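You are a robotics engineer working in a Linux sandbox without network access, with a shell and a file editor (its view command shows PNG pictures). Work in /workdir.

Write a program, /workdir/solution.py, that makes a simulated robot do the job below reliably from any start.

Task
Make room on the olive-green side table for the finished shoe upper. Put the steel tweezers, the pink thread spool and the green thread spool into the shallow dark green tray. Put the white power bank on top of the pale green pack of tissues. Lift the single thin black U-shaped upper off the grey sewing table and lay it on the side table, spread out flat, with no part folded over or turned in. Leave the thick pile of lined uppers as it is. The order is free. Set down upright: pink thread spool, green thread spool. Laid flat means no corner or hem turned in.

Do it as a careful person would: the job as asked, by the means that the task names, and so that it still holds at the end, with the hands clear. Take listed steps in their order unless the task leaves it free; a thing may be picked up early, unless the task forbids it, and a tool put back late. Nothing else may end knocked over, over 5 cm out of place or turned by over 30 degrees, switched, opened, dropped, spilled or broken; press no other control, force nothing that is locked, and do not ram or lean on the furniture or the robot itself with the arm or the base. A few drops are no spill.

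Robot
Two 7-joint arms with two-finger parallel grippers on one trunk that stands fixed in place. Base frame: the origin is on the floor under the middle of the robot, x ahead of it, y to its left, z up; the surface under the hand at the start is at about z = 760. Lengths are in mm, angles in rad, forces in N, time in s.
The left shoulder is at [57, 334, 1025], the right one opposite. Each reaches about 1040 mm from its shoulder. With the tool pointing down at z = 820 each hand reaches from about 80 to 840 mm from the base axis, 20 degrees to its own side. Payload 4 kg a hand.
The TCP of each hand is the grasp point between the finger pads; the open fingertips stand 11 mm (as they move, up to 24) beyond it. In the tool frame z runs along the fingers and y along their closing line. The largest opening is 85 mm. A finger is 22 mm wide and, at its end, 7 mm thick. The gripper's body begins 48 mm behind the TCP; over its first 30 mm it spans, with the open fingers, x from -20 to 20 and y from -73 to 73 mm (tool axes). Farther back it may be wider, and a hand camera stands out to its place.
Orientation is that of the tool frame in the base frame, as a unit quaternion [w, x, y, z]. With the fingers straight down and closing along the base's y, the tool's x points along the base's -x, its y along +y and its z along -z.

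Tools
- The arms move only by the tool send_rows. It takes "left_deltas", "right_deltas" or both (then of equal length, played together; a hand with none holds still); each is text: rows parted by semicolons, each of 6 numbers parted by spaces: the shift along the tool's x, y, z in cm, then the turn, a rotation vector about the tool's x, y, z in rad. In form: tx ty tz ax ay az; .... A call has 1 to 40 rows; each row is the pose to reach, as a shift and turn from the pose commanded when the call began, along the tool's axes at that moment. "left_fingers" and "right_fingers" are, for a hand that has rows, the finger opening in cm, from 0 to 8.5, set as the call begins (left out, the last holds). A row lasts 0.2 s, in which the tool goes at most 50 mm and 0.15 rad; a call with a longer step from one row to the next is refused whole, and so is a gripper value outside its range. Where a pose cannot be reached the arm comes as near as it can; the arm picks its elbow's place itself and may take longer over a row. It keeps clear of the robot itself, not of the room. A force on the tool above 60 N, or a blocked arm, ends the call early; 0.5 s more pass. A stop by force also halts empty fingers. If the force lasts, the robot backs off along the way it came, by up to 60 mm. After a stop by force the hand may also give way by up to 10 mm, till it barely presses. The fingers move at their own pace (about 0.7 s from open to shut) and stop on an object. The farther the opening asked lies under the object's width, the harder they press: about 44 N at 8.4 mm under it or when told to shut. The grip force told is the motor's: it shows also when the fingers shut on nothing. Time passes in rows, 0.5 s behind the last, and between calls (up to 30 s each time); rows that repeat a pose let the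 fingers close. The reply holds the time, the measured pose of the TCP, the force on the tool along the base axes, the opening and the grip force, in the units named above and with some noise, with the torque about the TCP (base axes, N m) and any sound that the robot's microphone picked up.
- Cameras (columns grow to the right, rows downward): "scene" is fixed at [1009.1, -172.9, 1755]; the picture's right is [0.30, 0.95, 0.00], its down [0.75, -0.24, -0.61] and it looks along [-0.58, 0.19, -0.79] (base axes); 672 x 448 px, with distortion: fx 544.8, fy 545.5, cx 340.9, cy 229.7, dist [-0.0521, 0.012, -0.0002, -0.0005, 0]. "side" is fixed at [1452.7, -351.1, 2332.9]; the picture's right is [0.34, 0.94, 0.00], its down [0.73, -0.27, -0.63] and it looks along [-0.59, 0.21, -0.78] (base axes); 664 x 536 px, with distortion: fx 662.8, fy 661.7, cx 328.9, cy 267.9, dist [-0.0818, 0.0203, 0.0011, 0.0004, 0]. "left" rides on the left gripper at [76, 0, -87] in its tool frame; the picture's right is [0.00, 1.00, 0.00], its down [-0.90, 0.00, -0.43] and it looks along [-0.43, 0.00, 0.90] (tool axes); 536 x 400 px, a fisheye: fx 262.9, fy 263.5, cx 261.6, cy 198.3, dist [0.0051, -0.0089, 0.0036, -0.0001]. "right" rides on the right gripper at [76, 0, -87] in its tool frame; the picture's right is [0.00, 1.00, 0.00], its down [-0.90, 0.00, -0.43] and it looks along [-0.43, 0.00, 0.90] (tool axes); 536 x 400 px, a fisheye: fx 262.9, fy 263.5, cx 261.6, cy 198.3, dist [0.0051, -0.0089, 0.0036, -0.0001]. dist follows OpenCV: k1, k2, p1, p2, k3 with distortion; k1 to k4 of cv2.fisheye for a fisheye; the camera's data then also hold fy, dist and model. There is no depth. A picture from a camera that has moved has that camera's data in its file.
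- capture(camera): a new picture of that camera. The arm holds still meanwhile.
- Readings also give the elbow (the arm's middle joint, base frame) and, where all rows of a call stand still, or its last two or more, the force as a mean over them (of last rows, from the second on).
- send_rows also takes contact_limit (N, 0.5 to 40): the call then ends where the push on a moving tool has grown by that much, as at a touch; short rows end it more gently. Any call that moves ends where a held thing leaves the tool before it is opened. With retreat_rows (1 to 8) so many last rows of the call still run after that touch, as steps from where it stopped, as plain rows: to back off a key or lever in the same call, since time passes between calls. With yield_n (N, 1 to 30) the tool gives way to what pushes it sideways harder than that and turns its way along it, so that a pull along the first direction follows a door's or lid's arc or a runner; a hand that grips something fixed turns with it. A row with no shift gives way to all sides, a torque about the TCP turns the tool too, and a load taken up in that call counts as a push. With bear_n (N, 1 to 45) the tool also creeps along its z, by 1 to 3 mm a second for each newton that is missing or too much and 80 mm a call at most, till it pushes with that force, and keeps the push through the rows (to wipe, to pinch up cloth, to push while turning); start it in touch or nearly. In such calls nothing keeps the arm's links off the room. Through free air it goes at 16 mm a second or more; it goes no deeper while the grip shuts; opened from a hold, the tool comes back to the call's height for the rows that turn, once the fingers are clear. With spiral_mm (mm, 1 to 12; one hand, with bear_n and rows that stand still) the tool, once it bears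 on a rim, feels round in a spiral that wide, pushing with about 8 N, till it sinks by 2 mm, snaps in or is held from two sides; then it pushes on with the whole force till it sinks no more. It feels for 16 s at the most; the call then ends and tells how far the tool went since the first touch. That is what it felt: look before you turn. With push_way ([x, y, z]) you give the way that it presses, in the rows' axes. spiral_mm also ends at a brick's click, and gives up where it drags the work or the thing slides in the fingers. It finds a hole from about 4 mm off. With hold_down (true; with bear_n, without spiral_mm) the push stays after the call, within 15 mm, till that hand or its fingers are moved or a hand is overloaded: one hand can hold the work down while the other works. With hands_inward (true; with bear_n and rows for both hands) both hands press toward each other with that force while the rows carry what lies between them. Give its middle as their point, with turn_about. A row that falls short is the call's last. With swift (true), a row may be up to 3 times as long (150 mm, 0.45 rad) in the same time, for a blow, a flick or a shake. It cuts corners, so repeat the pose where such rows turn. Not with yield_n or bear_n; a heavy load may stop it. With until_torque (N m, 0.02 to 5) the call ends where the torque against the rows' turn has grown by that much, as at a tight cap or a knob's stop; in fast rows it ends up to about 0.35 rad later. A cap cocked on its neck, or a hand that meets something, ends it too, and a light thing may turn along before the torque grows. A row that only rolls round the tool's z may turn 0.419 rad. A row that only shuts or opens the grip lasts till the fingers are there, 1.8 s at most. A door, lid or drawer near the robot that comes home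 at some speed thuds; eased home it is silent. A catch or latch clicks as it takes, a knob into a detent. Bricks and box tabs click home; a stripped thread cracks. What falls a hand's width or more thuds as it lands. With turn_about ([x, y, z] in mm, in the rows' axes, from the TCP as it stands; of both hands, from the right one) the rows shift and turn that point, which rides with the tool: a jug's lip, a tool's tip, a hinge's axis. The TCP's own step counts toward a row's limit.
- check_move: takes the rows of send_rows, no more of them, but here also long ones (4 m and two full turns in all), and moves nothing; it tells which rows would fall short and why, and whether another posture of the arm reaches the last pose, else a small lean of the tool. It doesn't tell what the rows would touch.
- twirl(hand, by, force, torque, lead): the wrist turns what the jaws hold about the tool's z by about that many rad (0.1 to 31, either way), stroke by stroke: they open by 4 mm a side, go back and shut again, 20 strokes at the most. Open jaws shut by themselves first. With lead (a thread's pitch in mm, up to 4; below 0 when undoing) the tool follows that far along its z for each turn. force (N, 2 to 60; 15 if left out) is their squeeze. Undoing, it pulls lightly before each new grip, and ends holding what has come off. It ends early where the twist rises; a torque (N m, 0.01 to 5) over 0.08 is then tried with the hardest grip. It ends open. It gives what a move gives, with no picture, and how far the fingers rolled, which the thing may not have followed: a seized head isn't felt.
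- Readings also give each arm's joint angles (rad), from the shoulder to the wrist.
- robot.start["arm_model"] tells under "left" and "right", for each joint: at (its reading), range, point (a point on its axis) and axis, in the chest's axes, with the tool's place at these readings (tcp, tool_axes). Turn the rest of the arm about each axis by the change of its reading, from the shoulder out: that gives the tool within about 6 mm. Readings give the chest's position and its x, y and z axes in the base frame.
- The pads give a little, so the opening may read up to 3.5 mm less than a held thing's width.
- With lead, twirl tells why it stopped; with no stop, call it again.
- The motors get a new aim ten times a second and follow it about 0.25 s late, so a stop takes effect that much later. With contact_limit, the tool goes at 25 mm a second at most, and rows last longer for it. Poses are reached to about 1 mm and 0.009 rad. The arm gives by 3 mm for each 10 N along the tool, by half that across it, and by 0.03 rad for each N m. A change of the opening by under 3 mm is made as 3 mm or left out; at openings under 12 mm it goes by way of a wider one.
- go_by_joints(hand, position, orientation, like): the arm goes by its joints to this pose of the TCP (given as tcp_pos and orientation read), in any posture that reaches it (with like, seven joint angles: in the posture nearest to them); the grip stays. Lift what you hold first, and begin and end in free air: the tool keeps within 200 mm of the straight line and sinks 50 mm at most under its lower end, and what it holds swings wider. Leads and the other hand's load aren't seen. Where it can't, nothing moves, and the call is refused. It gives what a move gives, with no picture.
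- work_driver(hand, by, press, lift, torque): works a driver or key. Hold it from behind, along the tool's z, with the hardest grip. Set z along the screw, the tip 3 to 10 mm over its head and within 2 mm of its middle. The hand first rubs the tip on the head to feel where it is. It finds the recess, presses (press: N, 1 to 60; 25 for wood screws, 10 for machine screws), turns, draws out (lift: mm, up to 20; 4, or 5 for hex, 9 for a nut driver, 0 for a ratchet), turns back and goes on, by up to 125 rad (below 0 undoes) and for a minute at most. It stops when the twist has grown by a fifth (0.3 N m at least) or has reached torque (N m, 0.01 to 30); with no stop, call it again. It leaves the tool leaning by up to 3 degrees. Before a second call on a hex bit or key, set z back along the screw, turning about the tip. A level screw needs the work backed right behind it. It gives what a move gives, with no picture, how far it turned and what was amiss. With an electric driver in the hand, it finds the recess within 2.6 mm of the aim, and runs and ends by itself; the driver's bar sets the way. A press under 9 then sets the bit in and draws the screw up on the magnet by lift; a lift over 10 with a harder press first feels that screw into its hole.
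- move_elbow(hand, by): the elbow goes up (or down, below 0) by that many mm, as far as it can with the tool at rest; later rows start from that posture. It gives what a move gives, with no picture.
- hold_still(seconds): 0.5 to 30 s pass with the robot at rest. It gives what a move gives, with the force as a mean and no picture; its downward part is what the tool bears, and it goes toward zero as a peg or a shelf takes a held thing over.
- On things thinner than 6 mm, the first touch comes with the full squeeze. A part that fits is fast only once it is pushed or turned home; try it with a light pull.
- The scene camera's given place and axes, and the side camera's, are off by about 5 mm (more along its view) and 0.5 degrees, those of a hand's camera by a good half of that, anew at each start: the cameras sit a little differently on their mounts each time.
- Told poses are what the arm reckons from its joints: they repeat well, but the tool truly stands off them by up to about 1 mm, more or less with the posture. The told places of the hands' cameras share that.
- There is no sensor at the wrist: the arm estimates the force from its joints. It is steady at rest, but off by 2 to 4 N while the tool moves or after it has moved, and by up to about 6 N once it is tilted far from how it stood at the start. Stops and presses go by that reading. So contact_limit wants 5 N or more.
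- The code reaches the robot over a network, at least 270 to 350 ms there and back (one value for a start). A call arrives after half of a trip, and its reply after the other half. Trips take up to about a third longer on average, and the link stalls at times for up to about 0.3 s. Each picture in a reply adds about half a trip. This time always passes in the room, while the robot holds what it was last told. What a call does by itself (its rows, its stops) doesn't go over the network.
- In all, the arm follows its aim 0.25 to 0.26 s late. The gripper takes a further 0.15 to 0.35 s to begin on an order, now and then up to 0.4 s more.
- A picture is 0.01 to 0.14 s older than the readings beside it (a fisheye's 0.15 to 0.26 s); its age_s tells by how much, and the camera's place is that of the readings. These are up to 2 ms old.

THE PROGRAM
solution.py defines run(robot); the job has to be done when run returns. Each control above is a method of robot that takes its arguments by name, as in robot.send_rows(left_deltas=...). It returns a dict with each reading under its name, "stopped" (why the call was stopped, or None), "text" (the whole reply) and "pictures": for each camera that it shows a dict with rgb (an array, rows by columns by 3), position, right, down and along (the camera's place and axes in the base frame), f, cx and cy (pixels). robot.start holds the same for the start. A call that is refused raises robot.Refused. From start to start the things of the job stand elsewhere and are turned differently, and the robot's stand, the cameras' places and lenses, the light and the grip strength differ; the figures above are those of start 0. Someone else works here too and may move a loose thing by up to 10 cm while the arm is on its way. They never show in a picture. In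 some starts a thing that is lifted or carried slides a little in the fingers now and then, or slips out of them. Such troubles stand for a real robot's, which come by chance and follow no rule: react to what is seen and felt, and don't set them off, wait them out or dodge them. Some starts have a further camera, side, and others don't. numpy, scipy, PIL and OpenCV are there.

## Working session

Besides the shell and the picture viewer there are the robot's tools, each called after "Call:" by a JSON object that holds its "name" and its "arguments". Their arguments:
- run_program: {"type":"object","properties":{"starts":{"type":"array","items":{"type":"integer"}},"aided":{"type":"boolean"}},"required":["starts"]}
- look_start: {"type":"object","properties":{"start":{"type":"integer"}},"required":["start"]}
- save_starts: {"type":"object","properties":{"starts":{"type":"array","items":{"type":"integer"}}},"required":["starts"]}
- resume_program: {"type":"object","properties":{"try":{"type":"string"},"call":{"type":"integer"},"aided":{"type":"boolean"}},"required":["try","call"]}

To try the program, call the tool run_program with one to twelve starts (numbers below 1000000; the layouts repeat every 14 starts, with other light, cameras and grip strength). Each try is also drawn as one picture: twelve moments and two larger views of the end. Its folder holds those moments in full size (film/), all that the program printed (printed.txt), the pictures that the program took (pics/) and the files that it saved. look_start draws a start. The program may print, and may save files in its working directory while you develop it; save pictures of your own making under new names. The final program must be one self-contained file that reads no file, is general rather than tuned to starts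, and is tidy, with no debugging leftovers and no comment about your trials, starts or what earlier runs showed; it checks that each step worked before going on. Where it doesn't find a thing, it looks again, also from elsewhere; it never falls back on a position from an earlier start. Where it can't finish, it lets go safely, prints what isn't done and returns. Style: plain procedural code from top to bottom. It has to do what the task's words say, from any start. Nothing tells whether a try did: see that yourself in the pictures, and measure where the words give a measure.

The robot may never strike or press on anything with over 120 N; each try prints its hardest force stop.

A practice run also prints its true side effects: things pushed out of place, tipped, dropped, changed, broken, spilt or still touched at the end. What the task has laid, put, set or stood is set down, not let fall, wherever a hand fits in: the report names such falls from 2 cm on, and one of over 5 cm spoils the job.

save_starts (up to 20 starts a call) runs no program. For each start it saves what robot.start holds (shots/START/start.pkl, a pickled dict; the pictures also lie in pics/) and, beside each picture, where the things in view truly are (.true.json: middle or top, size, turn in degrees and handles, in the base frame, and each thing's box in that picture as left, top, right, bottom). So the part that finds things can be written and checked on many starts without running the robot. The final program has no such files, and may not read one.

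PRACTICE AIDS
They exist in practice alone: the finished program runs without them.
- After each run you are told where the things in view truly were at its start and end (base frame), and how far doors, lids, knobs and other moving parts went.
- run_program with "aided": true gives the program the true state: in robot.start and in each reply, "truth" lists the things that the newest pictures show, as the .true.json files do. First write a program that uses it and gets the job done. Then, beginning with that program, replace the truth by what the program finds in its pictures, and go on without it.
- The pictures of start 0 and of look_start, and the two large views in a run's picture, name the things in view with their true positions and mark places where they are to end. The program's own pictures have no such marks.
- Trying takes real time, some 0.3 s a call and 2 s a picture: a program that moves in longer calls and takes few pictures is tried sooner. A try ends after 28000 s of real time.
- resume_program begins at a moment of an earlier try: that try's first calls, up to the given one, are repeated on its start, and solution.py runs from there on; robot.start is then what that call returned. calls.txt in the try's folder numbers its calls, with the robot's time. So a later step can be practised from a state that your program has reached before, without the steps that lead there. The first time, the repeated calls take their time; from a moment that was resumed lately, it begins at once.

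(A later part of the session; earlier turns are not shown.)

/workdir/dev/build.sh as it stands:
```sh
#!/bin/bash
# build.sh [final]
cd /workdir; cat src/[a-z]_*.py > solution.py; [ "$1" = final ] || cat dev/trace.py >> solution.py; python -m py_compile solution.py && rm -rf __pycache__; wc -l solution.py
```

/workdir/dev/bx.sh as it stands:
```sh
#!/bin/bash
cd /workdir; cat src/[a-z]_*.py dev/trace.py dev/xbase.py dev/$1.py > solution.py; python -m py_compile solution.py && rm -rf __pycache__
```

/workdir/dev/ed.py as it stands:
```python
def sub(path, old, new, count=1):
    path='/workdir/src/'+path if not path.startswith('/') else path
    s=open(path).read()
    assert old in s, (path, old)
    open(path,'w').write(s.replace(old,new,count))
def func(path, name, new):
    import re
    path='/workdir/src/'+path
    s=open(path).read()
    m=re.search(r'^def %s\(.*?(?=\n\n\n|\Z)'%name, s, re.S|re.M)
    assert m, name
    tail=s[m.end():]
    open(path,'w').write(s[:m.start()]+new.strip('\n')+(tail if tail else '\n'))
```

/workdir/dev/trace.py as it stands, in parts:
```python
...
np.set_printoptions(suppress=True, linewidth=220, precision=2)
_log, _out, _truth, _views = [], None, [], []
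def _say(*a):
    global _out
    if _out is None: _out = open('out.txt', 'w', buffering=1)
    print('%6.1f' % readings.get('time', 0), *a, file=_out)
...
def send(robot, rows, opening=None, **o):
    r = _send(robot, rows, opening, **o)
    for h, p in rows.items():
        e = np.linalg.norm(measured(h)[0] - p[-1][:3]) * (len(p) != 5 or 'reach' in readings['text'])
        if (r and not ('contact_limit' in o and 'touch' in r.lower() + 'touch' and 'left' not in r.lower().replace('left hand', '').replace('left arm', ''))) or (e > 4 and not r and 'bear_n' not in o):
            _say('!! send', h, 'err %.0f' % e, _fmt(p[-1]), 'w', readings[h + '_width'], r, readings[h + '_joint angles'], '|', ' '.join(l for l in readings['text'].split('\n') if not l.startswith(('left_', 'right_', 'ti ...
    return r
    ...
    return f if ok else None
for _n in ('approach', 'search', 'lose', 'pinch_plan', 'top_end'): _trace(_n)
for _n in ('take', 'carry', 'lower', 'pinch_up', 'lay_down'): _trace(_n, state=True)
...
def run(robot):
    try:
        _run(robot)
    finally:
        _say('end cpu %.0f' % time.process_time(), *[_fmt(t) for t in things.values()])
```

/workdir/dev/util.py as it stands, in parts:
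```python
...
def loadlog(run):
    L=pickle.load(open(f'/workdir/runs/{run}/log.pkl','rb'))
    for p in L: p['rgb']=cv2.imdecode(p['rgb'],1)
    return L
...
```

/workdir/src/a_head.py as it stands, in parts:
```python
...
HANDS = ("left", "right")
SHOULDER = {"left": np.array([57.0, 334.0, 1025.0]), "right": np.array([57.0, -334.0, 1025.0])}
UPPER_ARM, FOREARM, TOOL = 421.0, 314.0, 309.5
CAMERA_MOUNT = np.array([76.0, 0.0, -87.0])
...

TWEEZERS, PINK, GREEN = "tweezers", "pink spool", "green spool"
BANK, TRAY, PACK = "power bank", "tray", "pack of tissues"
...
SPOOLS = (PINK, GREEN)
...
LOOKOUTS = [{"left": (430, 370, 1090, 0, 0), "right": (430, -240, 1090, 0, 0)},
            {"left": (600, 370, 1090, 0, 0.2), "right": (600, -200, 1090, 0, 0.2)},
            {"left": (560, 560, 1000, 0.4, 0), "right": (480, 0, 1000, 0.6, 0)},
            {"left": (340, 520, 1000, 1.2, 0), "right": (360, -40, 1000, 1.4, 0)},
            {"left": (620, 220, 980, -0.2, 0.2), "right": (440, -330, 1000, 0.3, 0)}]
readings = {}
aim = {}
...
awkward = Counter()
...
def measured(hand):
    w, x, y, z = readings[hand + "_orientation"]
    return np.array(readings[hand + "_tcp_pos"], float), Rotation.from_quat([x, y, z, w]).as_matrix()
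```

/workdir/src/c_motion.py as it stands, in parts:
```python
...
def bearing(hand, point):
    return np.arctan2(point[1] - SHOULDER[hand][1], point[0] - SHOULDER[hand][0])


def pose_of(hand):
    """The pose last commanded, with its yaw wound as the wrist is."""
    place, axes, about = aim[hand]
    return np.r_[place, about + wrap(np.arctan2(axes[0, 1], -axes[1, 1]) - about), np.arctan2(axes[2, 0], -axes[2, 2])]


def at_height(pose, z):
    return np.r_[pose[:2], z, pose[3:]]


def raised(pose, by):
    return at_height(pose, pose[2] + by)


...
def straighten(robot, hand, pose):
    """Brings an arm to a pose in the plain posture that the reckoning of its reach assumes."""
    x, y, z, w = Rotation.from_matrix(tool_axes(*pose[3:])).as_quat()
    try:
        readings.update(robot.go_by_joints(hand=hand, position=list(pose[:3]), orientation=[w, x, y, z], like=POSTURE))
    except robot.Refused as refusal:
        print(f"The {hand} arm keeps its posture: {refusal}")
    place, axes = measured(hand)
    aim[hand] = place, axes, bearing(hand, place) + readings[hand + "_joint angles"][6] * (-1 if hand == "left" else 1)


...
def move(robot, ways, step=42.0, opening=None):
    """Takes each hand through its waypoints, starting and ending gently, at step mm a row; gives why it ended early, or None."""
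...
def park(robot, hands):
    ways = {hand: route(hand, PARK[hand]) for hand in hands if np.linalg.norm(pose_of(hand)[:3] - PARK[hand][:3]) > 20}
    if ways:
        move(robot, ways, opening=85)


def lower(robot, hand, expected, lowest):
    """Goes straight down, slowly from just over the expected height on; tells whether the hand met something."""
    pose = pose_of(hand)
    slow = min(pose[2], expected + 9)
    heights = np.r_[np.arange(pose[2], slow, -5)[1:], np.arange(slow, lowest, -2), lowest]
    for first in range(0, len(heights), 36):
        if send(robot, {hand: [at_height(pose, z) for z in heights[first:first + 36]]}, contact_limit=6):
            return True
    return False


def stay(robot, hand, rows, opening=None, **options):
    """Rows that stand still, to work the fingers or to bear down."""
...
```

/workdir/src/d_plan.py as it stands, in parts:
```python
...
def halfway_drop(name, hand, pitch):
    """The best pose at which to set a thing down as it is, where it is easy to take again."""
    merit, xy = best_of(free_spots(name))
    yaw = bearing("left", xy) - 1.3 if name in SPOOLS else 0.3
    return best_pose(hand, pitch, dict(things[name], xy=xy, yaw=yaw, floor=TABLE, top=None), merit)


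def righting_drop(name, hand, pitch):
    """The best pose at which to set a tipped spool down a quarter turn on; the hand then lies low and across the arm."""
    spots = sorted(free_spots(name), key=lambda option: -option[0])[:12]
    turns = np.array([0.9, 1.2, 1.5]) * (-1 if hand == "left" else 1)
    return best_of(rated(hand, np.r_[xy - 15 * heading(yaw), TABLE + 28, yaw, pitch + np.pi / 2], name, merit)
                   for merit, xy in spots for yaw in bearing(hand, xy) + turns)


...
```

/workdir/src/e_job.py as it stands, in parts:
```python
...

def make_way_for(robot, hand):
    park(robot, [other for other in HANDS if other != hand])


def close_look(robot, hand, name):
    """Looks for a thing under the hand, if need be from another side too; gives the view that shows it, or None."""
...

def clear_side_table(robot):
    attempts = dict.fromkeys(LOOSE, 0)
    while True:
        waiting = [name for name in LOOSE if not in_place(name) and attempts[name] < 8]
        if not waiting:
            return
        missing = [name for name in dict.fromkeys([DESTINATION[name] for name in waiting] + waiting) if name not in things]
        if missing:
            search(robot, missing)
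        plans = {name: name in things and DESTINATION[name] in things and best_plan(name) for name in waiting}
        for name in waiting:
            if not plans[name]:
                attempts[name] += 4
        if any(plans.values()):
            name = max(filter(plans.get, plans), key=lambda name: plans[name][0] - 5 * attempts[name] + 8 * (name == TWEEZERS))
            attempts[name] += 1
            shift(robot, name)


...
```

```bash
cd /workdir; echo == 8; grep -E "pink|!!" runs/019_start8/out.txt | grep -v "approach" | cut -c1-125 | sed 's/  */ /g; s/pink spool//; s/| z.*w / w /; s/ F .*//' | head -70; echo == 11;  grep -E "twee|!!|tray|exam|pinch|FAULT" runs/019_start11/out.txt | cut -c1-135 | sed 's/  */ /g; s/ F .*//' | head -50
```

```text
== 8
 23.3 spot <pink s 454,260 yaw 0 s0.97 v1.00> err -1 -0
 79.6 spot <pink s 456,260 yaw 0 s0.99 v1.00> err +1 +0
 89.3 take left  [456 260 797 -0.18 0.00] -> True  w 27.1
 89.3 FAULT pink
 102.6 spot <pink s 507,248 yaw 165 LYING s1.00 v1.00> err +1 -0 tilt 90
 102.6 top_end view <pink s 507,248 yaw 165 LYING s1.00 v1.00> -> None
 196.2 !! send left err 5 [380 640 1050 0.50 0.00] w 85.2 None [-1.471, 0.937, -1.742, 1.393, -2.187, -1.813, 2.599] | left j
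 266.7 spot <pink s 506,249 yaw 168 LYING s0.99 v1.00> err -0 +0 tilt 90
 266.7 top_end view <pink s 506,249 yaw 168 LYING s0.99 v1.00> -> 9.2
 276.7 take left  [513 248 789 -0.21 -0.55] -> True  w 16.8
 281.2 carry left  [513 248 789 -0.21 -0.55] righting_drop -> None  w 16.3
 295.4 spot <pink s 500,250 yaw 168 LYING s0.99 v1.00> err -2 +1 tilt 90
 295.4 top_end view <pink s 500,250 yaw 168 LYING s0.99 v1.00> -> 9.2
 307.6 spot <pink s 503,250 yaw 168 LYING s1.00 v1.00> err +1 +1 tilt 90
 307.6 top_end view <pink s 503,250 yaw 168 LYING s1.00 v1.00> -> 6.1
 320.0 spot <pink s 500,249 yaw 168 LYING s0.98 v1.00> err -2 -0 tilt 90
 320.0 top_end view <pink s 500,249 yaw 168 LYING s0.98 v1.00> -> 6.1
 329.9 take left  [507 247 789 -0.21 -0.55] -> True  w 16.3
 334.4 carry left  [507 247 789 -0.21 -0.55] righting_drop -> None  w 16.3
 348.9 spot <pink s 498,250 yaw 168 LYING s0.91 v1.00> err -2 +1 tilt 90
 348.9 top_end view <pink s 498,250 yaw 168 LYING s0.91 v1.00> -> 6.1
 352.6 spot <pink s 500,248 yaw 168 LYING s1.00 v1.00> err -0 -1 tilt 90
 352.6 top_end view <pink s 500,248 yaw 168 LYING s1.00 v1.00> -> None
 362.7 take left  [500 248 787 -0.21 0.00] -> True  w 16.3
 366.9 carry left  [500 248 787 -0.21 0.00] halfway_drop -> None  w 16.3
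 381.8 spot <pink s 502,249 yaw 168 LYING s1.00 v1.00> err -0 -1 tilt 90
 381.8 top_end view <pink s 502,249 yaw 168 LYING s1.00 v1.00> -> None
 394.3 spot <pink s 503,251 yaw 168 LYING s1.00 v1.00> err +1 +1 tilt 90
 394.3 top_end view <pink s 503,251 yaw 168 LYING s1.00 v1.00> -> 6.1
 396.8 spot <pink s 503,251 yaw 171 LYING s1.00 v1.00> err +1 +1 tilt 90
 396.8 top_end view <pink s 503,251 yaw 171 LYING s1.00 v1.00> -> 6.1
 399.6 spot <pink s 501,250 yaw 163 LYING s1.00 v1.00> err -1 -0 tilt 90
 399.6 top_end view <pink s 501,250 yaw 163 LYING s1.00 v1.00> -> None
 403.1 spot <pink s 501,251 yaw 168 LYING s1.00 v1.00> err -1 +1 tilt 90
 403.1 top_end view <pink s 501,251 yaw 168 LYING s1.00 v1.00> -> 6.1
 413.9 take right  [501 251 789 2.93 -0.40] -> True  w 27.6
 418.3 carry right  [501 251 789 2.93 -0.40] halfway_drop -> [382 68 789 1.16 -0.40]  w 27.6
 431.2 spot <pink s 376,69 yaw 69 LYING s1.00 v1.00> err +0 -1 tilt 90
 431.2 top_end view <pink s 376,69 yaw 69 LYING s1.00 v1.00> -> 4.4
 434.5 spot <pink s 377,70 yaw 69 LYING s1.00 v1.00> err +1 -0 tilt 90
 434.5 top_end view <pink s 377,70 yaw 69 LYING s1.00 v1.00> -> None
 445.5 take right  [377 70 787 1.21 0.00] -> True  w 16.3
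 447.1 carry right  [377 70 787 1.21 0.00] halfway_drop -> [382 68 787 1.16 0.00]  w 16.3
 459.7 spot <pink s 383,68 yaw 67 LYING s1.00 v1.00> err +0 +0 tilt 90
 459.7 top_end view <pink s 383,68 yaw 67 LYING s1.00 v1.00> -> None
 462.9 spot <pink s 383,66 yaw 67 LYING s1.00 v1.00> err +0 -2 tilt 90
 462.9 top_end view <pink s 383,66 yaw 67 LYING s1.00 v1.00> -> 4.3
 466.8 spot <pink s 383,68 yaw 67 LYING s1.00 v1.00> err +0 -0 tilt 90
 466.8 top_end view <pink s 383,68 yaw 67 LYING s1.00 v1.00> -> None
 477.2 take right  [383 68 787 1.16 0.00] -> True  w 16.3
 478.9 carry right  [383 68 787 1.16 0.00] halfway_drop -> [382 68 787 1.16 0.00]  w 16.3
 491.5 spot <pink s 386,66 yaw 67 LYING s1.00 v1.00> err +1 -1 tilt 90
 491.5 top_end view <pink s 386,66 yaw 67 LYING s1.00 v1.00> -> None
 494.8 spot <pink s 385,64 yaw 67 LYING s0.99 v1.00> err -0 -3 tilt 90
 494.8 top_end view <pink s 385,64 yaw 67 LYING s0.99 v1.00> -> 4.3
 498.4 spot <pink s 385,66 yaw 67 LYING s1.00 v1.00> err -0 -1 tilt 90
 498.4 top_end view <pink s 385,66 yaw 67 LYING s1.00 v1.00> -> None
 509.2 take right  [385 66 787 1.16 0.00] -> True  w 16.3
 510.9 carry right  [385 66 787 1.16 0.00] halfway_drop -> [382 68 787 1.16 0.00]  w 16.3
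 523.2 spot <pink s 383,68 yaw 67 LYING s1.00 v1.00> err +0 -1 tilt 90
 523.2 top_end view <pink s 383,68 yaw 67 LYING s1.00 v1.00> -> None
 672.1 spot <pink s 384,71 yaw 67 LYING s1.00 v1.00> err +0 +2 tilt 90
 672.1 top_end view <pink s 384,71 yaw 67 LYING s1.00 v1.00> -> None
 677.7 spot <pink s 382,66 yaw 67 LYING s1.00 v1.00> err -0 -3 tilt 90
 677.7 top_end view <pink s 382,66 yaw 67 LYING s1.00 v1.00> -> 4.3
 681.6 spot <pink s 382,69 yaw 67 LYING s1.00 v1.00> err -0 -0 tilt 90
 681.6 top_end view <pink s 382,69 yaw 67 LYING s1.00 v1.00> -> None
 693.0 take right  [382 69 787 1.16 0.00] -> True  w 16.3
 694.7 carry right  [382 69 787 1.16 0.00] halfway_drop -> [382 68 787 1.16 0.00]  w 16.3
 706.9 spot <pink s 381,68 yaw 69 LYING s1.00 v1.00> err +1 -1 tilt 90
== 11
 22.8 spot <tray 410,-196 yaw 68 s0.88 v1.00> err +2 +0
 22.8 spot <tweeze 492,132 yaw 46 s0.94 v1.00> err +2 +0
 45.9 spot <tweeze 494,136 yaw 45 s0.90 v1.00> err +3 +4
 45.9 approach tweezers -> (62.4 right [494 136 785 0.78 0.00] final_drop)
 59.5 take right tweezers [494 136 785 0.78 0.00] -> True | z 844.0 w 8.9
 63.2 spot <tray 408,-193 yaw 67 s0.97 v0.69> err +0 +3
 63.2 carry right tweezers [494 136 785 0.78 0.00] final_drop -> [388 -185 787 1.16 0.00] | z 843.2 w 8.9
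 63.2 FAULT tweezers
 74.0 spot <tweeze 385,-180 yaw 86 s0.89 v1.00> err +0 +5
 74.0 spot <tray 408,-194 yaw 67 s0.93 v1.00> err +0 +2
 93.0 FAULT pink
 95.0 !! send left err 41 [385 405 815 0.21 0.85] w 27.3 None [-0.302, 0.241, -0.066, 2.525, -0.052, -0.021, 0.082] | left hand out of
 98.2 !! send left err 19 [385 405 875 0.21 0.00] w 49.7 None [-0.279, 0.239, -0.047, 2.532, -0.056, -0.03, 0.08] | left hand out of r
 127.9 FAULT power bank
 186.8 spot <tray 412,-197 yaw 67 s0.97 v0.63> err +4 -1
 186.8 FAULT green spool
 200.5 spot <tray 410,-197 yaw 68 s0.88 v0.98> err +2 -1
 352.3 spot <tray 409,-198 yaw 67 s0.88 v0.84> err +1 -2
 365.6 spot <tray 408,-195 yaw 67 s0.81 v1.00> err +0 +1
 369.6 spot <tweeze 384,-188 yaw 85 s0.78 v1.00> err -1 -3
 369.6 approach tweezers -> (11.0 left [383 -208 785 -1.66 0.00] halfway_drop)
 375.9 take left tweezers [383 -208 785 -1.66 0.00] -> False | z 809.3 w 29.7
 381.2 spot <tweeze 385,-178 yaw 86 s0.79 v1.00> err +0 +7
 381.2 spot <tray 407,-196 yaw 67 s0.80 v0.95> err -1 -0
 450.8 spot <tray 420,-191 yaw 70 s0.76 v0.76> err +2 +2
 453.5 spot <tray 420,-192 yaw 70 s0.80 v0.80> err +2 +1
 466.9 spot <tray 420,-191 yaw 70 s0.72 v1.00> err +2 +2
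 476.7 examine <shoe u 675,-116 yaw 19 s0.96 v1.00> flat True gap 4 toe 0.96 true [674.0, -117.0, 762.0] open 1.0 top 762.0
 476.7 pinch_plan 1 0 -> ([580 -149 781 -1.24 0.00] 1)
 495.4 FAULT upper
 501.9 pinch_up [580 -149 781 -1.24 0.00] -> False
 512.3 examine <shoe u 590,-99 yaw 15 s0.93 v1.00> flat True gap 12 toe 0.93 true [590.0, -100.0, 763.0] open 1.0 top 784.0
 512.3 pinch_plan 2 1 -> ([494 -125 781 -1.31 0.00] 1)
 533.1 pinch_up [494 -125 781 -1.31 0.00] -> True
 568.9 examine <shoe u 570,404 yaw 90 s0.96 v1.00> flat True gap 8 toe 0.96 true [571.0, 403.0, 762.0] open 1.0 top 766.0
 578.3 spot <tray 394,-220 yaw 66 s0.85 v0.99> err +0 +1
 578.3 spot <tweeze 370,-201 yaw 74 s0.91 v1.00> err -1 +2
 583.4 spot <tweeze 370,-196 yaw 76 s0.91 v1.00> err -1 +7
 667.8 spot <tray 396,-217 yaw 66 s0.84 v0.57> err +3 +4
 680.7 spot <tray 396,-218 yaw 66 s0.64 v0.87> err +3 +3
 687.7 examine <shoe u 571,404 yaw 90 s0.96 v1.00> flat True gap 8 toe 0.96 true [571.0, 403.0, 762.0] open 1.0 top 766.0
 697.4 spot <tray 392,-221 yaw 66 s0.88 v1.00> err -0 +0
 697.4 spot <tweeze 370,-201 yaw 74 s0.91 v1.00> err -1 +2
 702.5 spot <tweeze 371,-202 yaw 79 s0.85 v1.00> err +0 +1
 702.5 approach tweezers -> (20.0 right [364 -242 785 1.38 0.00] halfway_drop)
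 715.2 take right tweezers [364 -242 785 1.38 0.00] -> True | z 842.9 w 8.9
 718.7 carry right tweezers [364 -242 785 1.38 0.00] halfway_drop -> [384 71 785 0.30 0.00] | z 843.1 w 8.9
 730.3 spot <tweeze 425,84 yaw 18 s0.86 v1.00> err +2 +1
 733.1 spot <tweeze 425,83 yaw 17 s0.87 v1.00> err +2 +0
 733.1 approach tweezers -> (42.0 right [425 83 785 0.30 0.00] final_drop)
```

```bash
cd /workdir; echo == 11; awk '$1>733' runs/019_start11/out.txt | grep -v "look#" | cut -c1-175 | sed 's/  */ /g' | head -14;  echo == 8; grep -E '!!' runs/019_start8/out.txt | cut -c1-230 | sed 's/  */ /g' | head -8; for s in 2 7; do echo == $s; grep -E "FAULT|take|exam|!!|-> None" runs/019_start$s/out.txt | grep -v "top_end\|lay_d" | cut -c1-125 | sed 's/  */ /g; s/ F .*//' | head -40; done
```

```text
== 11
 733.1 spot <tweeze 425,83 yaw 17 s0.87 v1.00> err +2 +0
 733.1 approach tweezers -> (42.0 right [425 83 785 0.30 0.00] final_drop)
 740.5 lower right 785.2 779.2 -> True | z 783.4 w 30.0 F [0.3, -2.1, 0.6]
 745.6 take right tweezers [425 83 785 0.30 0.00] -> True | z 843.3 w 8.9 F [1.0, -1.4, -1.8]
 749.1 spot <tray 390,-217 yaw 65 s0.75 v0.70> err +0 +2
 749.1 carry right tweezers [425 83 785 0.30 0.00] final_drop -> [370 -208 787 1.14 0.00] | z 843.3 w 8.9 F [1.2, -0.5, -0.6]
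 755.7 lower right 787.2 775.2 -> True | z 788.8 w 8.9 F [1.8, -1.1, 0.4]
 762.3 spot <tweeze 369,-207 yaw 64 s0.92 v1.00> err +0 +3
 762.3 spot <tray 390,-217 yaw 68 s0.84 v1.00> err +0 +2
 769.5 examine <shoe u 571,404 yaw 90 s0.97 v1.00> flat True gap 8 toe 0.97 true [571.0, 403.0, 762.0] open 1.0 top 766.0
 775.5 spot <pack o 399,-397 yaw 29 s0.82 v1.00> err +1 +0
 775.5 spot <power 403,-395 yaw 29 hi s0.73 v1.00> err +1 -2
 778.9 spot <tray 392,-218 yaw 66 s0.91 v1.00> err +2 +1
 778.9 spot <tweeze 371,-206 yaw 67 s0.91 v1.00> err +2 +4
== 8
 92.6 !! send left err 41 [457 261 815 -0.18 0.85] w 27.1 None [-0.361, 0.487, -0.677, 2.529, -0.611, -0.504, 0.663] | left hand out of reach, approached as far as the arm can: row 8 (row 8: joint 4 at its end (1 is at the should
 96.2 !! send left err 18 [457 261 875 -0.18 0.00] w 49.9 None [-0.585, 0.639, -1.033, 2.529, -0.888, -0.695, 0.97] | left hand out of reach, approached as far as the arm can: row 2 (row 2: joint 4 at its end (1 is at the shoulde
 192.8 !! send left err 70 [736 434 890 -0.37 0.00] w 85.2 None [-0.414, 1.426, -1.873, 0.878, -1.491, -1.895, 3.06] | left hand out of reach, approached as far as the arm can: row 15 (row 15: joint 7 at its end (1 is at the shoul
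 196.2 !! send left err 5 [380 640 1050 0.50 0.00] w 85.2 None [-1.471, 0.937, -1.742, 1.393, -2.187, -1.813, 2.599] | left joints allow a turn about the tool's z of: [0.524, -6.283]
 281.2 !! send left err 15 [460 123 847 -1.41 1.02] w 16.3 None [-0.873, 1.621, -1.676, 2.204, -1.525, -0.841, 3.056] | left hand out of reach, approached as far as the arm can: row 17 (row 17: joint 7 at its end (1 is at the shou
 334.4 !! send left err 14 [460 123 847 -1.41 1.02] w 16.3 None [-0.867, 1.635, -1.691, 2.203, -1.525, -0.862, 3.06] | left hand out of reach, approached as far as the arm can: row 17 (row 17: joint 7 at its end (1 is at the shoul
 366.9 !! send left err 19 [382 68 845 -1.99 0.00] w 16.3 None [-0.002, 1.634, -2.053, 1.888, -1.665, -2.051, 3.058] | left hand out of reach, approached as far as the arm can: row 15 (row 15: joint 6, 7 at its end (1 is at the sh
== 2
 56.6 take left tweezers [617 155 785 0.37 0.00] -> True | z 843.4 w 8.9
 61.2 FAULT tweezers
 88.9 take left pink spool [616 653 797 -0.78 0.00] -> True | z 856.2 w 27.3
 88.9 FAULT pink
 113.7 take left pink spool [626 644 797 -0.54 0.00] -> True | z 855.2 w 27.3
 150.7 take left power bank [502 472 782 -1.56 0.00] -> True | z 840.6 w 62.1
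 186.3 take right power bank [384 119 782 0.32 0.00] -> True | z 840.0 w 62.4
 191.1 FAULT power bank
 212.4 take right power bank [577 -355 806 0.13 0.00] -> True | z 863.8 w 62.1
 243.6 take left green spool [501 215 799 -0.26 0.20] -> True | z 857.3 w 27.3
 247.2 !! send left err 119 [453 -262 857 -0.98 0.20] w 0.0 stopped in row 14 (left hand): the held thing left the tool; the 
 247.2 carry left green spool [501 215 799 -0.26 0.20] final_drop -> None | z 857.7 w 0.0
 272.6 take right green spool [518 -138 789 -0.86 -0.55] -> True | z 847.4 w 16.7
 279.8 !! send right err 7 [427 105 847 1.79 1.02] w 16.7 None [-0.305, 1.543, -1.464, 1.784, 1.037, 0.529, 0.649] | right jo
 309.4 take left green spool [400 180 789 0.09 -0.55] -> True | z 847.4 w 25.9
 340.1 take left green spool [422 119 789 -1.47 -0.55] -> True | z 847.5 w 16.7
 376.9 take right green spool [386 118 797 0.16 0.00] -> True | z 855.5 w 27.3
 380.7 FAULT green spool
 414.1 take right green spool [441 -254 799 0.71 -0.20] -> True | z 856.9 w 43.2
 421.7 !! send right err 29 [384 119 789 1.26 -0.20] w 28.1 stopped in row 8 (right hand): the held thing left the tool; the 
 443.7 take right tweezers [415 -246 785 1.90 0.00] -> True | z 843.8 w 7.6
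 479.8 take left green spool [386 119 787 -0.30 0.00] -> True | z 845.3 w 16.5
 516.2 take left green spool [387 126 789 1.26 -0.55] -> True | z 847.6 w 16.5
 556.5 search (green spool) -> None
 578.9 take right green spool [428 119 797 0.36 0.00] -> True | z 855.4 w 27.3
 604.5 examine <shoe u 675,-67 yaw 19 s0.96 v1.00> flat True gap 4 toe 0.96 true [674.0, -67.0, 762.0] open 1.0 top 762.0
 618.5 FAULT upper
 634.3 examine <shoe u 587,-50 yaw 15 s0.92 v1.00> flat True gap 10 toe 0.92 true [585.0, -51.0, 762.0] open 1.0 top 766.0
 689.9 examine <shoe u 575,458 yaw 87 s0.99 v1.00> flat True gap 6 toe 0.99 true [575.0, 457.0, 762.0] open 1.0 top 767.0
== 7
 56.4 take left tweezers [508 418 785 1.17 0.00] -> False | z 784.6 w 0.0
 78.8 take left tweezers [569 346 785 1.20 0.00] -> True | z 844.2 w 8.7
 83.0 FAULT tweezers
 107.8 take left pink spool [670 256 797 -0.13 0.00] -> True | z 855.5 w 27.1
 107.8 FAULT pink
 141.0 take right tweezers [441 -70 785 0.25 0.00] -> True | z 843.5 w 7.6
 174.4 take left green spool [654 407 797 0.12 0.00] -> True | z 855.2 w 27.1
 178.9 FAULT green spool
 214.2 take right power bank [416 219 782 -0.28 0.00] -> True | z 840.4 w 62.1
 219.0 FAULT power bank
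 239.2 take right power bank [513 -292 806 0.74 0.00] -> True | z 864.5 w 62.1
 267.8 take right green spool [500 -57 797 1.08 0.00] -> True | z 855.1 w 26.9
 326.7 take left pink spool [706 237 787 -0.63 0.00] -> True | z 845.0 w 16.3
 364.3 take left pink spool [386 124 789 1.26 -0.55] -> True | z 847.2 w 16.3
 398.7 take left pink spool [427 109 789 -1.31 -0.55] -> True | z 847.9 w 26.5
 429.7 take left pink spool [424 121 789 -1.42 -0.55] -> True | z 848.0 w 16.3
 460.3 take left pink spool [425 116 797 -1.05 0.00] -> True | z 855.1 w 27.1
 479.2 examine <shoe u 675,-67 yaw 20 s0.94 v1.00> flat True gap 6 toe 0.94 true [674.0, -67.0, 762.0] open 1.0 top 762.0
 496.0 FAULT upper
 512.0 examine <shoe u 594,-58 yaw 9 s0.88 v1.00> flat True gap 10 toe 0.88 true [596.0, -57.0, 769.0] open 1.0 top 825.0
 565.7 examine <shoe u 571,466 yaw 88 s0.95 v1.00> flat True gap 10 toe 0.95 true [571.0, 464.0, 762.0] open 1.0 top 766.0
```

```bash
cd /workdir; awk '$2>738 && $2<765' runs/019_start11/calls.txt | tr '\n' ';'; echo; awk '$1>365 && $1<470' runs/019_start11/out.txt | grep -v top_end | cut -c1-125 | sed 's/  */ /g; s/ F .*//' | head -40; ls runs/019_start11/film | tr '\n' ' '; grep "look#" runs/019_start11/out.txt | awk '$1>690 || ($1>465 && $1<580)' | cut -c1-30 | tr '\n' ';'
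```

```text
310 740.5 s send_rows;311 741.7 s send_rows;312 743.4 s send_rows;313 745.6 s send_rows;314 749.1 s send_rows;315 749.5 s capture;316 751.6 s send_rows;317 755.7 s send_rows;318 757.4 s send_rows;319 759.9 s send_rows;320 762.3 s send_rows;321 762.7 s capture;
 365.6 look#30 left [445 -165 890 -1.95 0.00]
 365.6 spot <pink s 446,-163 yaw 0 s0.99 v1.00> err -0 -0
 365.6 spot <tray 408,-195 yaw 67 s0.81 v1.00> err +0 +1
 369.6 look#31 left [384 -200 890 -1.64 -0.00]
 369.6 spot <tweeze 384,-188 yaw 85 s0.78 v1.00> err -1 -3
 369.6 approach tweezers -> (11.0 left [383 -208 785 -1.66 0.00] halfway_drop)
 375.9 lower left 785.2 779.2 -> True | z 809.3 w 29.7
 375.9 take left tweezers [383 -208 785 -1.66 0.00] -> False | z 809.3 w 29.7
 381.2 look#32 left [383 -208 890 -1.66 0.00]
 381.2 spot <tweeze 385,-178 yaw 86 s0.79 v1.00> err +0 +7
 381.2 spot <tray 407,-196 yaw 67 s0.80 v0.95> err -1 -0
 393.4 look#33 right [417 -216 890 -1.05 -0.55]
 393.4 spot <green 409,-206 yaw 117 LYING s1.00 v1.00> err -1 +5 tilt 90
 402.5 look#34 right [406 -200 890 2.05 -0.55]
 402.5 spot <green 411,-214 yaw 117 LYING s1.00 v1.00> err +1 -3 tilt 90
 402.5 approach green spool -> (14.0 right [408 -207 789 2.05 -0.55] righting_drop)
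 409.8 lower right 780.2 789.2 -> True | z 792.8 w 60.5
 415.0 take right green spool [408 -207 789 2.05 -0.55] -> True | z 847.4 w 16.5
 419.1 carry right green spool [408 -207 789 2.05 -0.55] righting_drop -> [388 97 788 1.84 1.02] | z 847.4 w 16.5
 425.4 lower right 788.0 779.2 -> True | z 788.5 w 16.5
 432.8 look#35 right [388 97 890 1.84 -0.00]
 432.8 spot <green 381,115 yaw 0 s1.00 v1.00> err -1 +1
 437.4 look#36 right [381 116 890 0.95 -0.00]
 437.4 spot <green 382,115 yaw 0 s1.00 v1.00> err +0 +1
 437.4 approach green spool -> (60.6 right [382 115 797 0.94 0.00] final_drop)
 443.0 lower right 787.9 796.9 -> False | z 797.0 w 60.5
 447.0 take right green spool [382 115 797 0.94 0.00] -> True | z 855.3 w 27.3
 450.8 look#37 right [416 -225 855 0.30 -0.00]
 450.8 spot <tray 420,-191 yaw 70 s0.76 v0.76> err +2 +2
 453.5 look#38 right [424 -229 915 0.28 0.00]
 453.5 spot <tray 420,-192 yaw 70 s0.80 v0.80> err +2 +1
 453.5 carry right green spool [382 115 797 0.94 0.00] final_drop -> [424 -230 799 0.28 0.00] | z 915.2 w 27.3
 460.6 lower right 798.9 786.9 -> True | z 800.8 w 27.3
 466.9 look#39 right [424 -230 890 0.27 -0.00]
 466.9 spot <green 423,-230 yaw 0 s1.00 v1.00> err -0 +1
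 466.9 spot <tray 420,-191 yaw 70 s0.72 v1.00> err +2 +2
00_0s.png 01_42s.png 02_80s.png 03_103s.png 04_136s.png 05_172s.png 06_246s.png 07_309s.png 08_389s.png 09_481s.png 10_668s.png 11_784s.png  466.9 look#39 right [424 -230; 476.7 look#40 left [619 -74 1; 509.9 look#41 left [618 -75 1; 512.3 look#42 left [534 -53 1; 568.9 look#43 left [500 392 1; 574.9 look#44 right [363 -389; 578.3 look#45 right [383 -206; 694.0 look#55 right [361 -390; 697.4 look#56 right [359 -231; 702.5 look#57 right [360 -240; 730.3 look#58 right [385 71 8; 733.1 look#59 right [424 84 8; 749.1 look#60 right [372 -212; 762.3 look#61 right [371 -207; 769.5 look#62 left [501 395 1; 775.5 look#63 right [359 -389; 778.9 look#64 right [354 -230;
```

View /workdir/runs/019_start11/film.png

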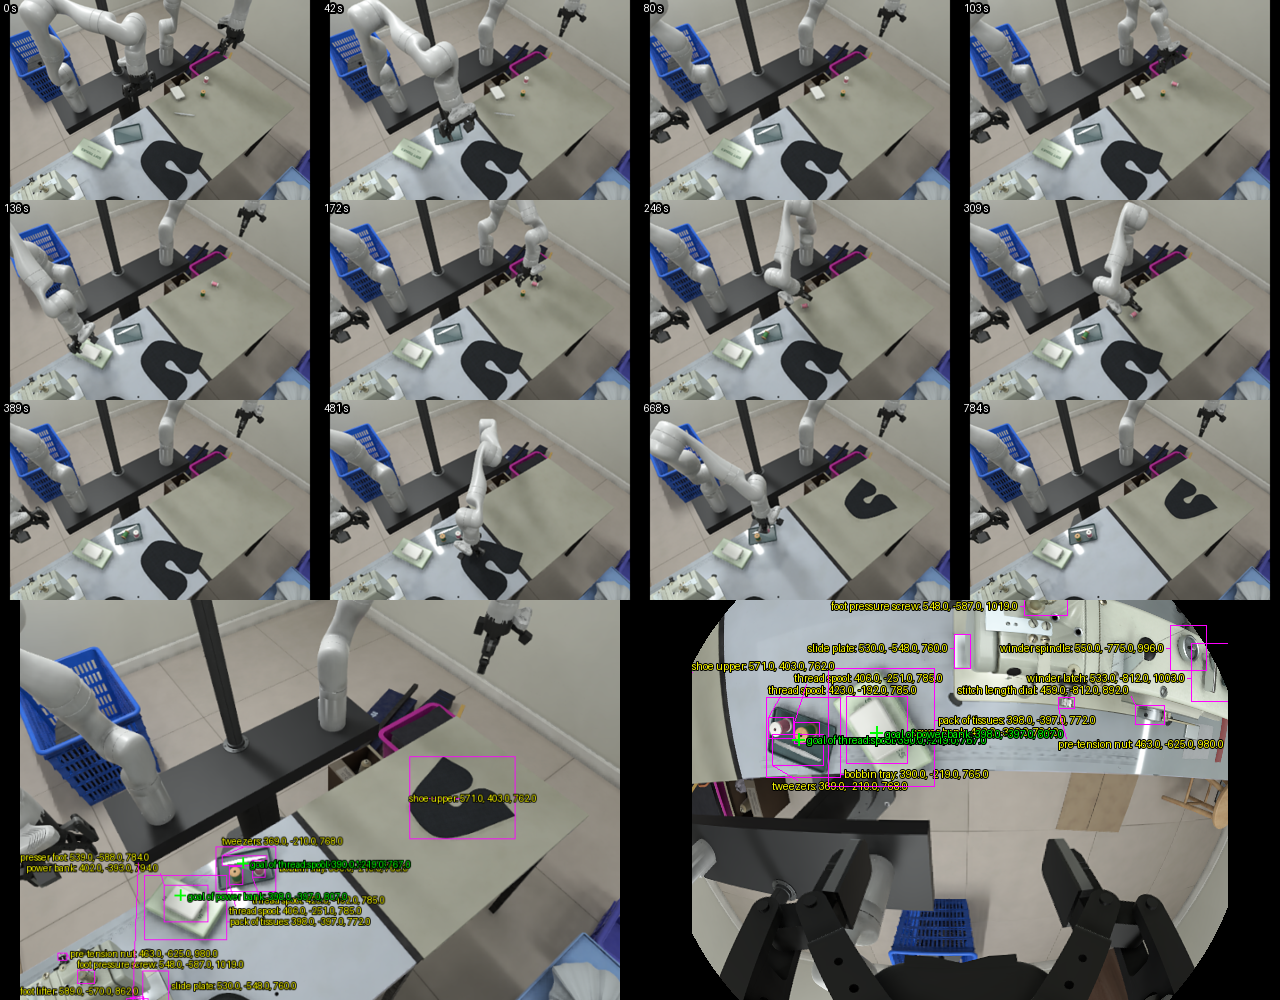

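```bash
cd /workdir/dev; cat > x9.py <<'E'

def run(robot):
    readings.update(robot.start); h = 'right'
    for hand in HANDS: aim[hand] = *measured(hand), 1.0
    def tell(tag):
        t = next((t for t in robot.capture(camera=h)['truth'] if t['name'] == 'tweezers'), None)
        _say(tag, readings[h + '_tcp_pos'], readings[h + '_width'], t and (t['centre'], t['tilt']))
    tell('down'); stay(robot, h, 2, 25); tell('open')
    for k in range(4):
        move(robot, {h: [raised(pose_of(h), 15)]}, 20); tell('up')
E
./bx.sh x9
```

```text
(no output)
```

Call:
{"name": "resume_program", "arguments": {"try": "019_start11", "call": 317, "aided": true}}

```text
start 11: the program ran to its end; ended at 767 s after 11 calls; force stops 0; side effects: tweezers was let fall 4 cm into its place; picture: runs/020_start11/film.png
truly, at the start (base frame, mm): tweezers middle [491.0, 132.0, 764.0], turned -135.0 degrees; bobbin tray middle [408.0, -196.0, 765.0], turned -112.0 degrees; thread spool middle [384.0, 404.0, 781.0], turned 22.0 degrees; thread spool middle [453.0, 310.0, 781.0], turned 61.0 degrees; power bank middle [350.0, 196.0, 770.0], turned -102.0 degrees; pack of tissues middle [398.0, -397.0, 772.0], turned 118.0 degrees; shoe upper middle [674.0, -117.0, 762.0], its own corners [[563.0, -53.0, 762.0], [559.0, -208.0, 762.0], [827.0, -216.0, 762.0], [731.0, 57.0, 762.0]], 100% lying open; side table top [570.0, 400.0, 760.0], turned -90.0 degrees
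truly, at the end (base frame, mm): tweezers middle [369.0, -210.0, 768.0], turned -115.0 degrees; bobbin tray middle [390.0, -219.0, 765.0], turned -113.0 degrees; thread spool middle [423.0, -192.0, 785.0], turned -43.0 degrees; thread spool middle [406.0, -251.0, 785.0], turned -53.0 degrees; power bank middle [402.0, -393.0, 794.0], turned -62.0 degrees; pack of tissues middle [398.0, -397.0, 772.0], turned 119.0 degrees; shoe upper middle [571.0, 403.0, 762.0], its own corners [[477.0, 318.0, 762.0], [617.0, 265.0, 762.0], [718.0, 513.0, 762.0], [422.0, 512.0, 762.0]], 100% lying open; side table top [570.0, 400.0, 760.0], turned -90.0 degrees; slide plate middle [530.0, -548.0, 760.0], slid to -0.0 (shut 0.0, open 45.0); presser foot middle [539.0, -588.0, 784.0], slid to -0.0 (shut 0.0, open 13.0); foot lifter middle [589.0, -570.0, 862.0], turned to -0.0 degrees (shut 0.0, open 80.0); pre-tension nut middle [463.0, -625.0, 980.0], turned to 135.0 degrees (shut 0.0, open 270.0)
truly, parts that move: foot pressure screw turns from 0 (shut) to 270 (open) degrees: 135 at the start, 135 to 135 on the way, 135 at the end; take-up lever turns from 0 (shut) to 45 (open) degrees: 0 at the start, 0 to 0 on the way, 0 at the end; pre-tension nut turns from 0 (shut) to 270 (open) degrees: 135 at the start, 135 to 135 on the way, 135 at the end; foot lifter turns from 0 (shut) to 80 (open) degrees: -0 at the start, -0 to -0 on the way, -0 at the end; tension nut turns from 0 (shut) to 270 (open) degrees: 135 at the start, 135 to 135 on the way, 135 at the end; slide plate slides from 0 (shut) to 45 (open) mm: -0 at the start, -0 to -0 on the way, -0 at the end; presser foot slides from 0 (shut) to 13 (open) mm: -0 at the start, -0 to -0 on the way, -0 at the end; needle bar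 slides from 0 (shut) to 31 (open) mm: 0 at the start, 0 to 0 on the way, 0 at the end
```

```bash
cd /workdir; cat runs/020_start11/out.txt | cut -c1-150; python - <<'E'
import sys; sys.path.insert(0,'dev')
import util as U
for r in ('019_start11','019_start2','019_start7','019_start8'):
    last=None; o=[]
    for p in U.loadlog(r):
        t=next((t for t in p['truth'] or [] if t['name']=='tweezers'),None)
        if t and (t['centre'],t['tilt'])!=last:
            last=(t['centre'],t['tilt']); o.append('%.0fs %s t%s'%(p['time'],[int(x) for x in t['centre']],t['tilt']))
    print(r,' | '.join(o))
E
```

```text
 755.7 down [370.6, -207.4, 788.6] 8.9 ([369.0, -210.0, 768.0], 0)
 758.0 open [370.6, -207.4, 788.6] 24.8 ([369.0, -210.0, 768.0], 0)
 760.1 up [369.9, -207.1, 803.6] 24.8 ([369.0, -210.0, 768.0], 0)
 762.4 up [370.2, -207.6, 818.8] 24.8 ([369.0, -210.0, 768.0], 0)
 764.6 up [369.3, -207.6, 833.6] 24.8 ([369.0, -210.0, 768.0], 0)
 766.7 up [370.3, -207.5, 848.3] 24.8 ([369.0, -210.0, 768.0], 0)
019_start11 20s [491, 132, 764] t0 | 63s [388, -192, 822] t0 | 74s [385, -185, 768] t0 | 433s [389, -182, 768] t0 | 569s [371, -203, 768] t0 | 730s [423, 83, 764] t0 | 749s [371, -214, 822] t0 | 762s [369, -210, 768] t0
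019_start2 18s [614, 154, 764] t0 | 61s [410, -254, 821] t0 | 72s [413, -245, 768] t90 | 445s [410, -255, 823] t90 | 458s [406, -252, 768] t90 | 595s [407, -252, 768] t90
019_start7 19s [508, 417, 764] t0 | 63s [569, 345, 764] t0 | 83s [447, -78, 822] t0 | 93s [441, -69, 768] t90 | 143s [448, -76, 823] t90 | 156s [450, -77, 768] t90 | 566s [433, -78, 768] t90
019_start8 20s [641, 230, 764] t0 | 64s [409, -100, 820] t0 | 74s [403, -94, 768] t0 | 155s [405, 102, 764] t0 | 174s [413, -101, 821] t0 | 186s [415, -101, 768] t0
```

```bash
cd /workdir; awk '$1>515 && $1<570' runs/019_start2/out.txt | cut -c1-135 | sed 's/  */ /g; s/ F .*//' | head -20; cd dev; python - <<'E'
from ed import *
sub('d_plan.py','''    yaw = bearing("left", xy) - 1.3 if name in SPOOLS else 0.3
''','''    righter = min(HANDS, key=lambda hand: awkward[name, hand, righting_drop])
    yaw = bearing(righter, xy) + 1.3 * INWARD[righter] if name in SPOOLS else 0.3
''')
sub('d_plan.py','''np.array([0.9, 1.2, 1.5]) * (-1 if hand == "left" else 1)''','''np.array([0.9, 1.2, 1.5]) * INWARD[hand]''')
sub('c_motion.py','''[6] * (-1 if hand == "left" else 1)''','''[6] * INWARD[hand]''')
sub('a_head.py','''UPPER_ARM, FOREARM''','''INWARD = {"left": -1, "right": 1}  # the sense of a turn toward the other arm
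UPPER_ARM, FOREARM''')
sub('c_motion.py','''def lower(robot''','''def untwist(robot, hand):
    """Takes an empty hand up and back to the plain posture, if its wrist has flipped or its elbow has swung far aside."""
    _, _, swing, _, roll, bend, _ = readings[hand + "_joint angles"]
    if bend < 0.2 or max(abs(swing), abs(roll)) > 1.5:
        move(robot, {hand: [at_height(pose_of(hand), max(pose_of(hand)[2], 1000))]})
        straighten(robot, hand, LOOKOUTS[0][hand])


def make_way_for(robot, hand):
    park(robot, [other for other in HANDS if other != hand])
    untwist(robot, hand)


def lower(robot''')
sub('e_job.py','''def make_way_for(robot, hand):
    park(robot, [other for other in HANDS if other != hand])


''','')
sub('e_job.py','''        clear_side_table(robot)
''','''        awkward.clear()
        clear_side_table(robot)
''')
s=open('trace.py').read()
s=s.replace('''    for h, p in rows.items():
        e =''','''    for h, p in rows.items():
        _joints.append(readings[h + '_joint angles'])
        e =''').replace("_log, _out, _truth, _views = [], None, [], []","_log, _out, _truth, _views, _joints = [], None, [], [], []")
s=s.replace("        _say('end cpu","        _say('joints', np.min(_joints, 0), np.max(_joints, 0))\n        _say('end cpu").replace("for _n in ('approach', 'search',","for _n in ('straighten', 'approach', 'search',")
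open('trace.py','w').write(s)
E
grep -n "joint angles" ../src/*.py
```

```text
 516.2 take left green spool [387 126 789 1.26 -0.55] -> True | z 847.6 w 16.5
 523.5 carry left green spool [387 126 789 1.26 -0.55] righting_drop -> [422 134 788 -1.43 1.02] | z 847.5 w 16.5
 529.3 lower left 788.0 779.2 -> True | z 788.9 w 16.5
 536.3 look#42 left [423 134 890 -1.43 0.00]
 536.3 spot <green 425,117 yaw 0 s1.00 v1.00> err +1 -2
 544.4 look#43 right [534 -354 910 -0.04 0.20]
 544.4 spot <pack o 573,-358 yaw 93 s0.74 v1.00> err +2 -2
 544.4 spot <power 576,-359 yaw 1 hi s0.87 v1.00> err +2 -3
 548.2 look#44 right [392 -258 910 0.22 0.20]
 548.2 spot <tray 430,-252 yaw 100 s0.97 v1.00> err +2 +0
 548.2 spot <tweeze 406,-260 yaw 100 s0.76 v1.00> err +0 -8 tilt 90
 548.2 spot <pink s 443,-212 yaw 0 s1.00 v1.00> err +1 +1
 548.2 spot NONE green spool <green 319,12 yaw 0 s0.43 v1.00> true [424.0, 119.0, 781.0]
 553.2 look#45 left [430 370 1090 0.00 0.00]
 553.2 look#46 right [430 -240 1090 0.00 0.00]
 556.5 look#47 left [600 370 1090 0.00 0.20]
 556.5 look#48 right [600 -200 1090 -0.00 0.20]
 556.5 spot <green 425,119 yaw 0 s0.99 v1.00> err +1 -0
 556.5 search (green spool) -> None
 569.1 look#49 right [425 119 890 0.11 0.00]
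../src/a_head.py:52:POSTURE = [0, 0.3, 0, 1.4, 0, 1.45, 0]  # joint angles with the elbow on top and room to turn either way
../src/c_motion.py:82:    aim[hand] = place, axes, bearing(hand, place) + readings[hand + "_joint angles"][6] * INWARD[hand]
../src/c_motion.py:132:    _, _, swing, _, roll, bend, _ = readings[hand + "_joint angles"]
```

```bash
cd /workdir; dev/build.sh
```

```text
1193 solution.py
```

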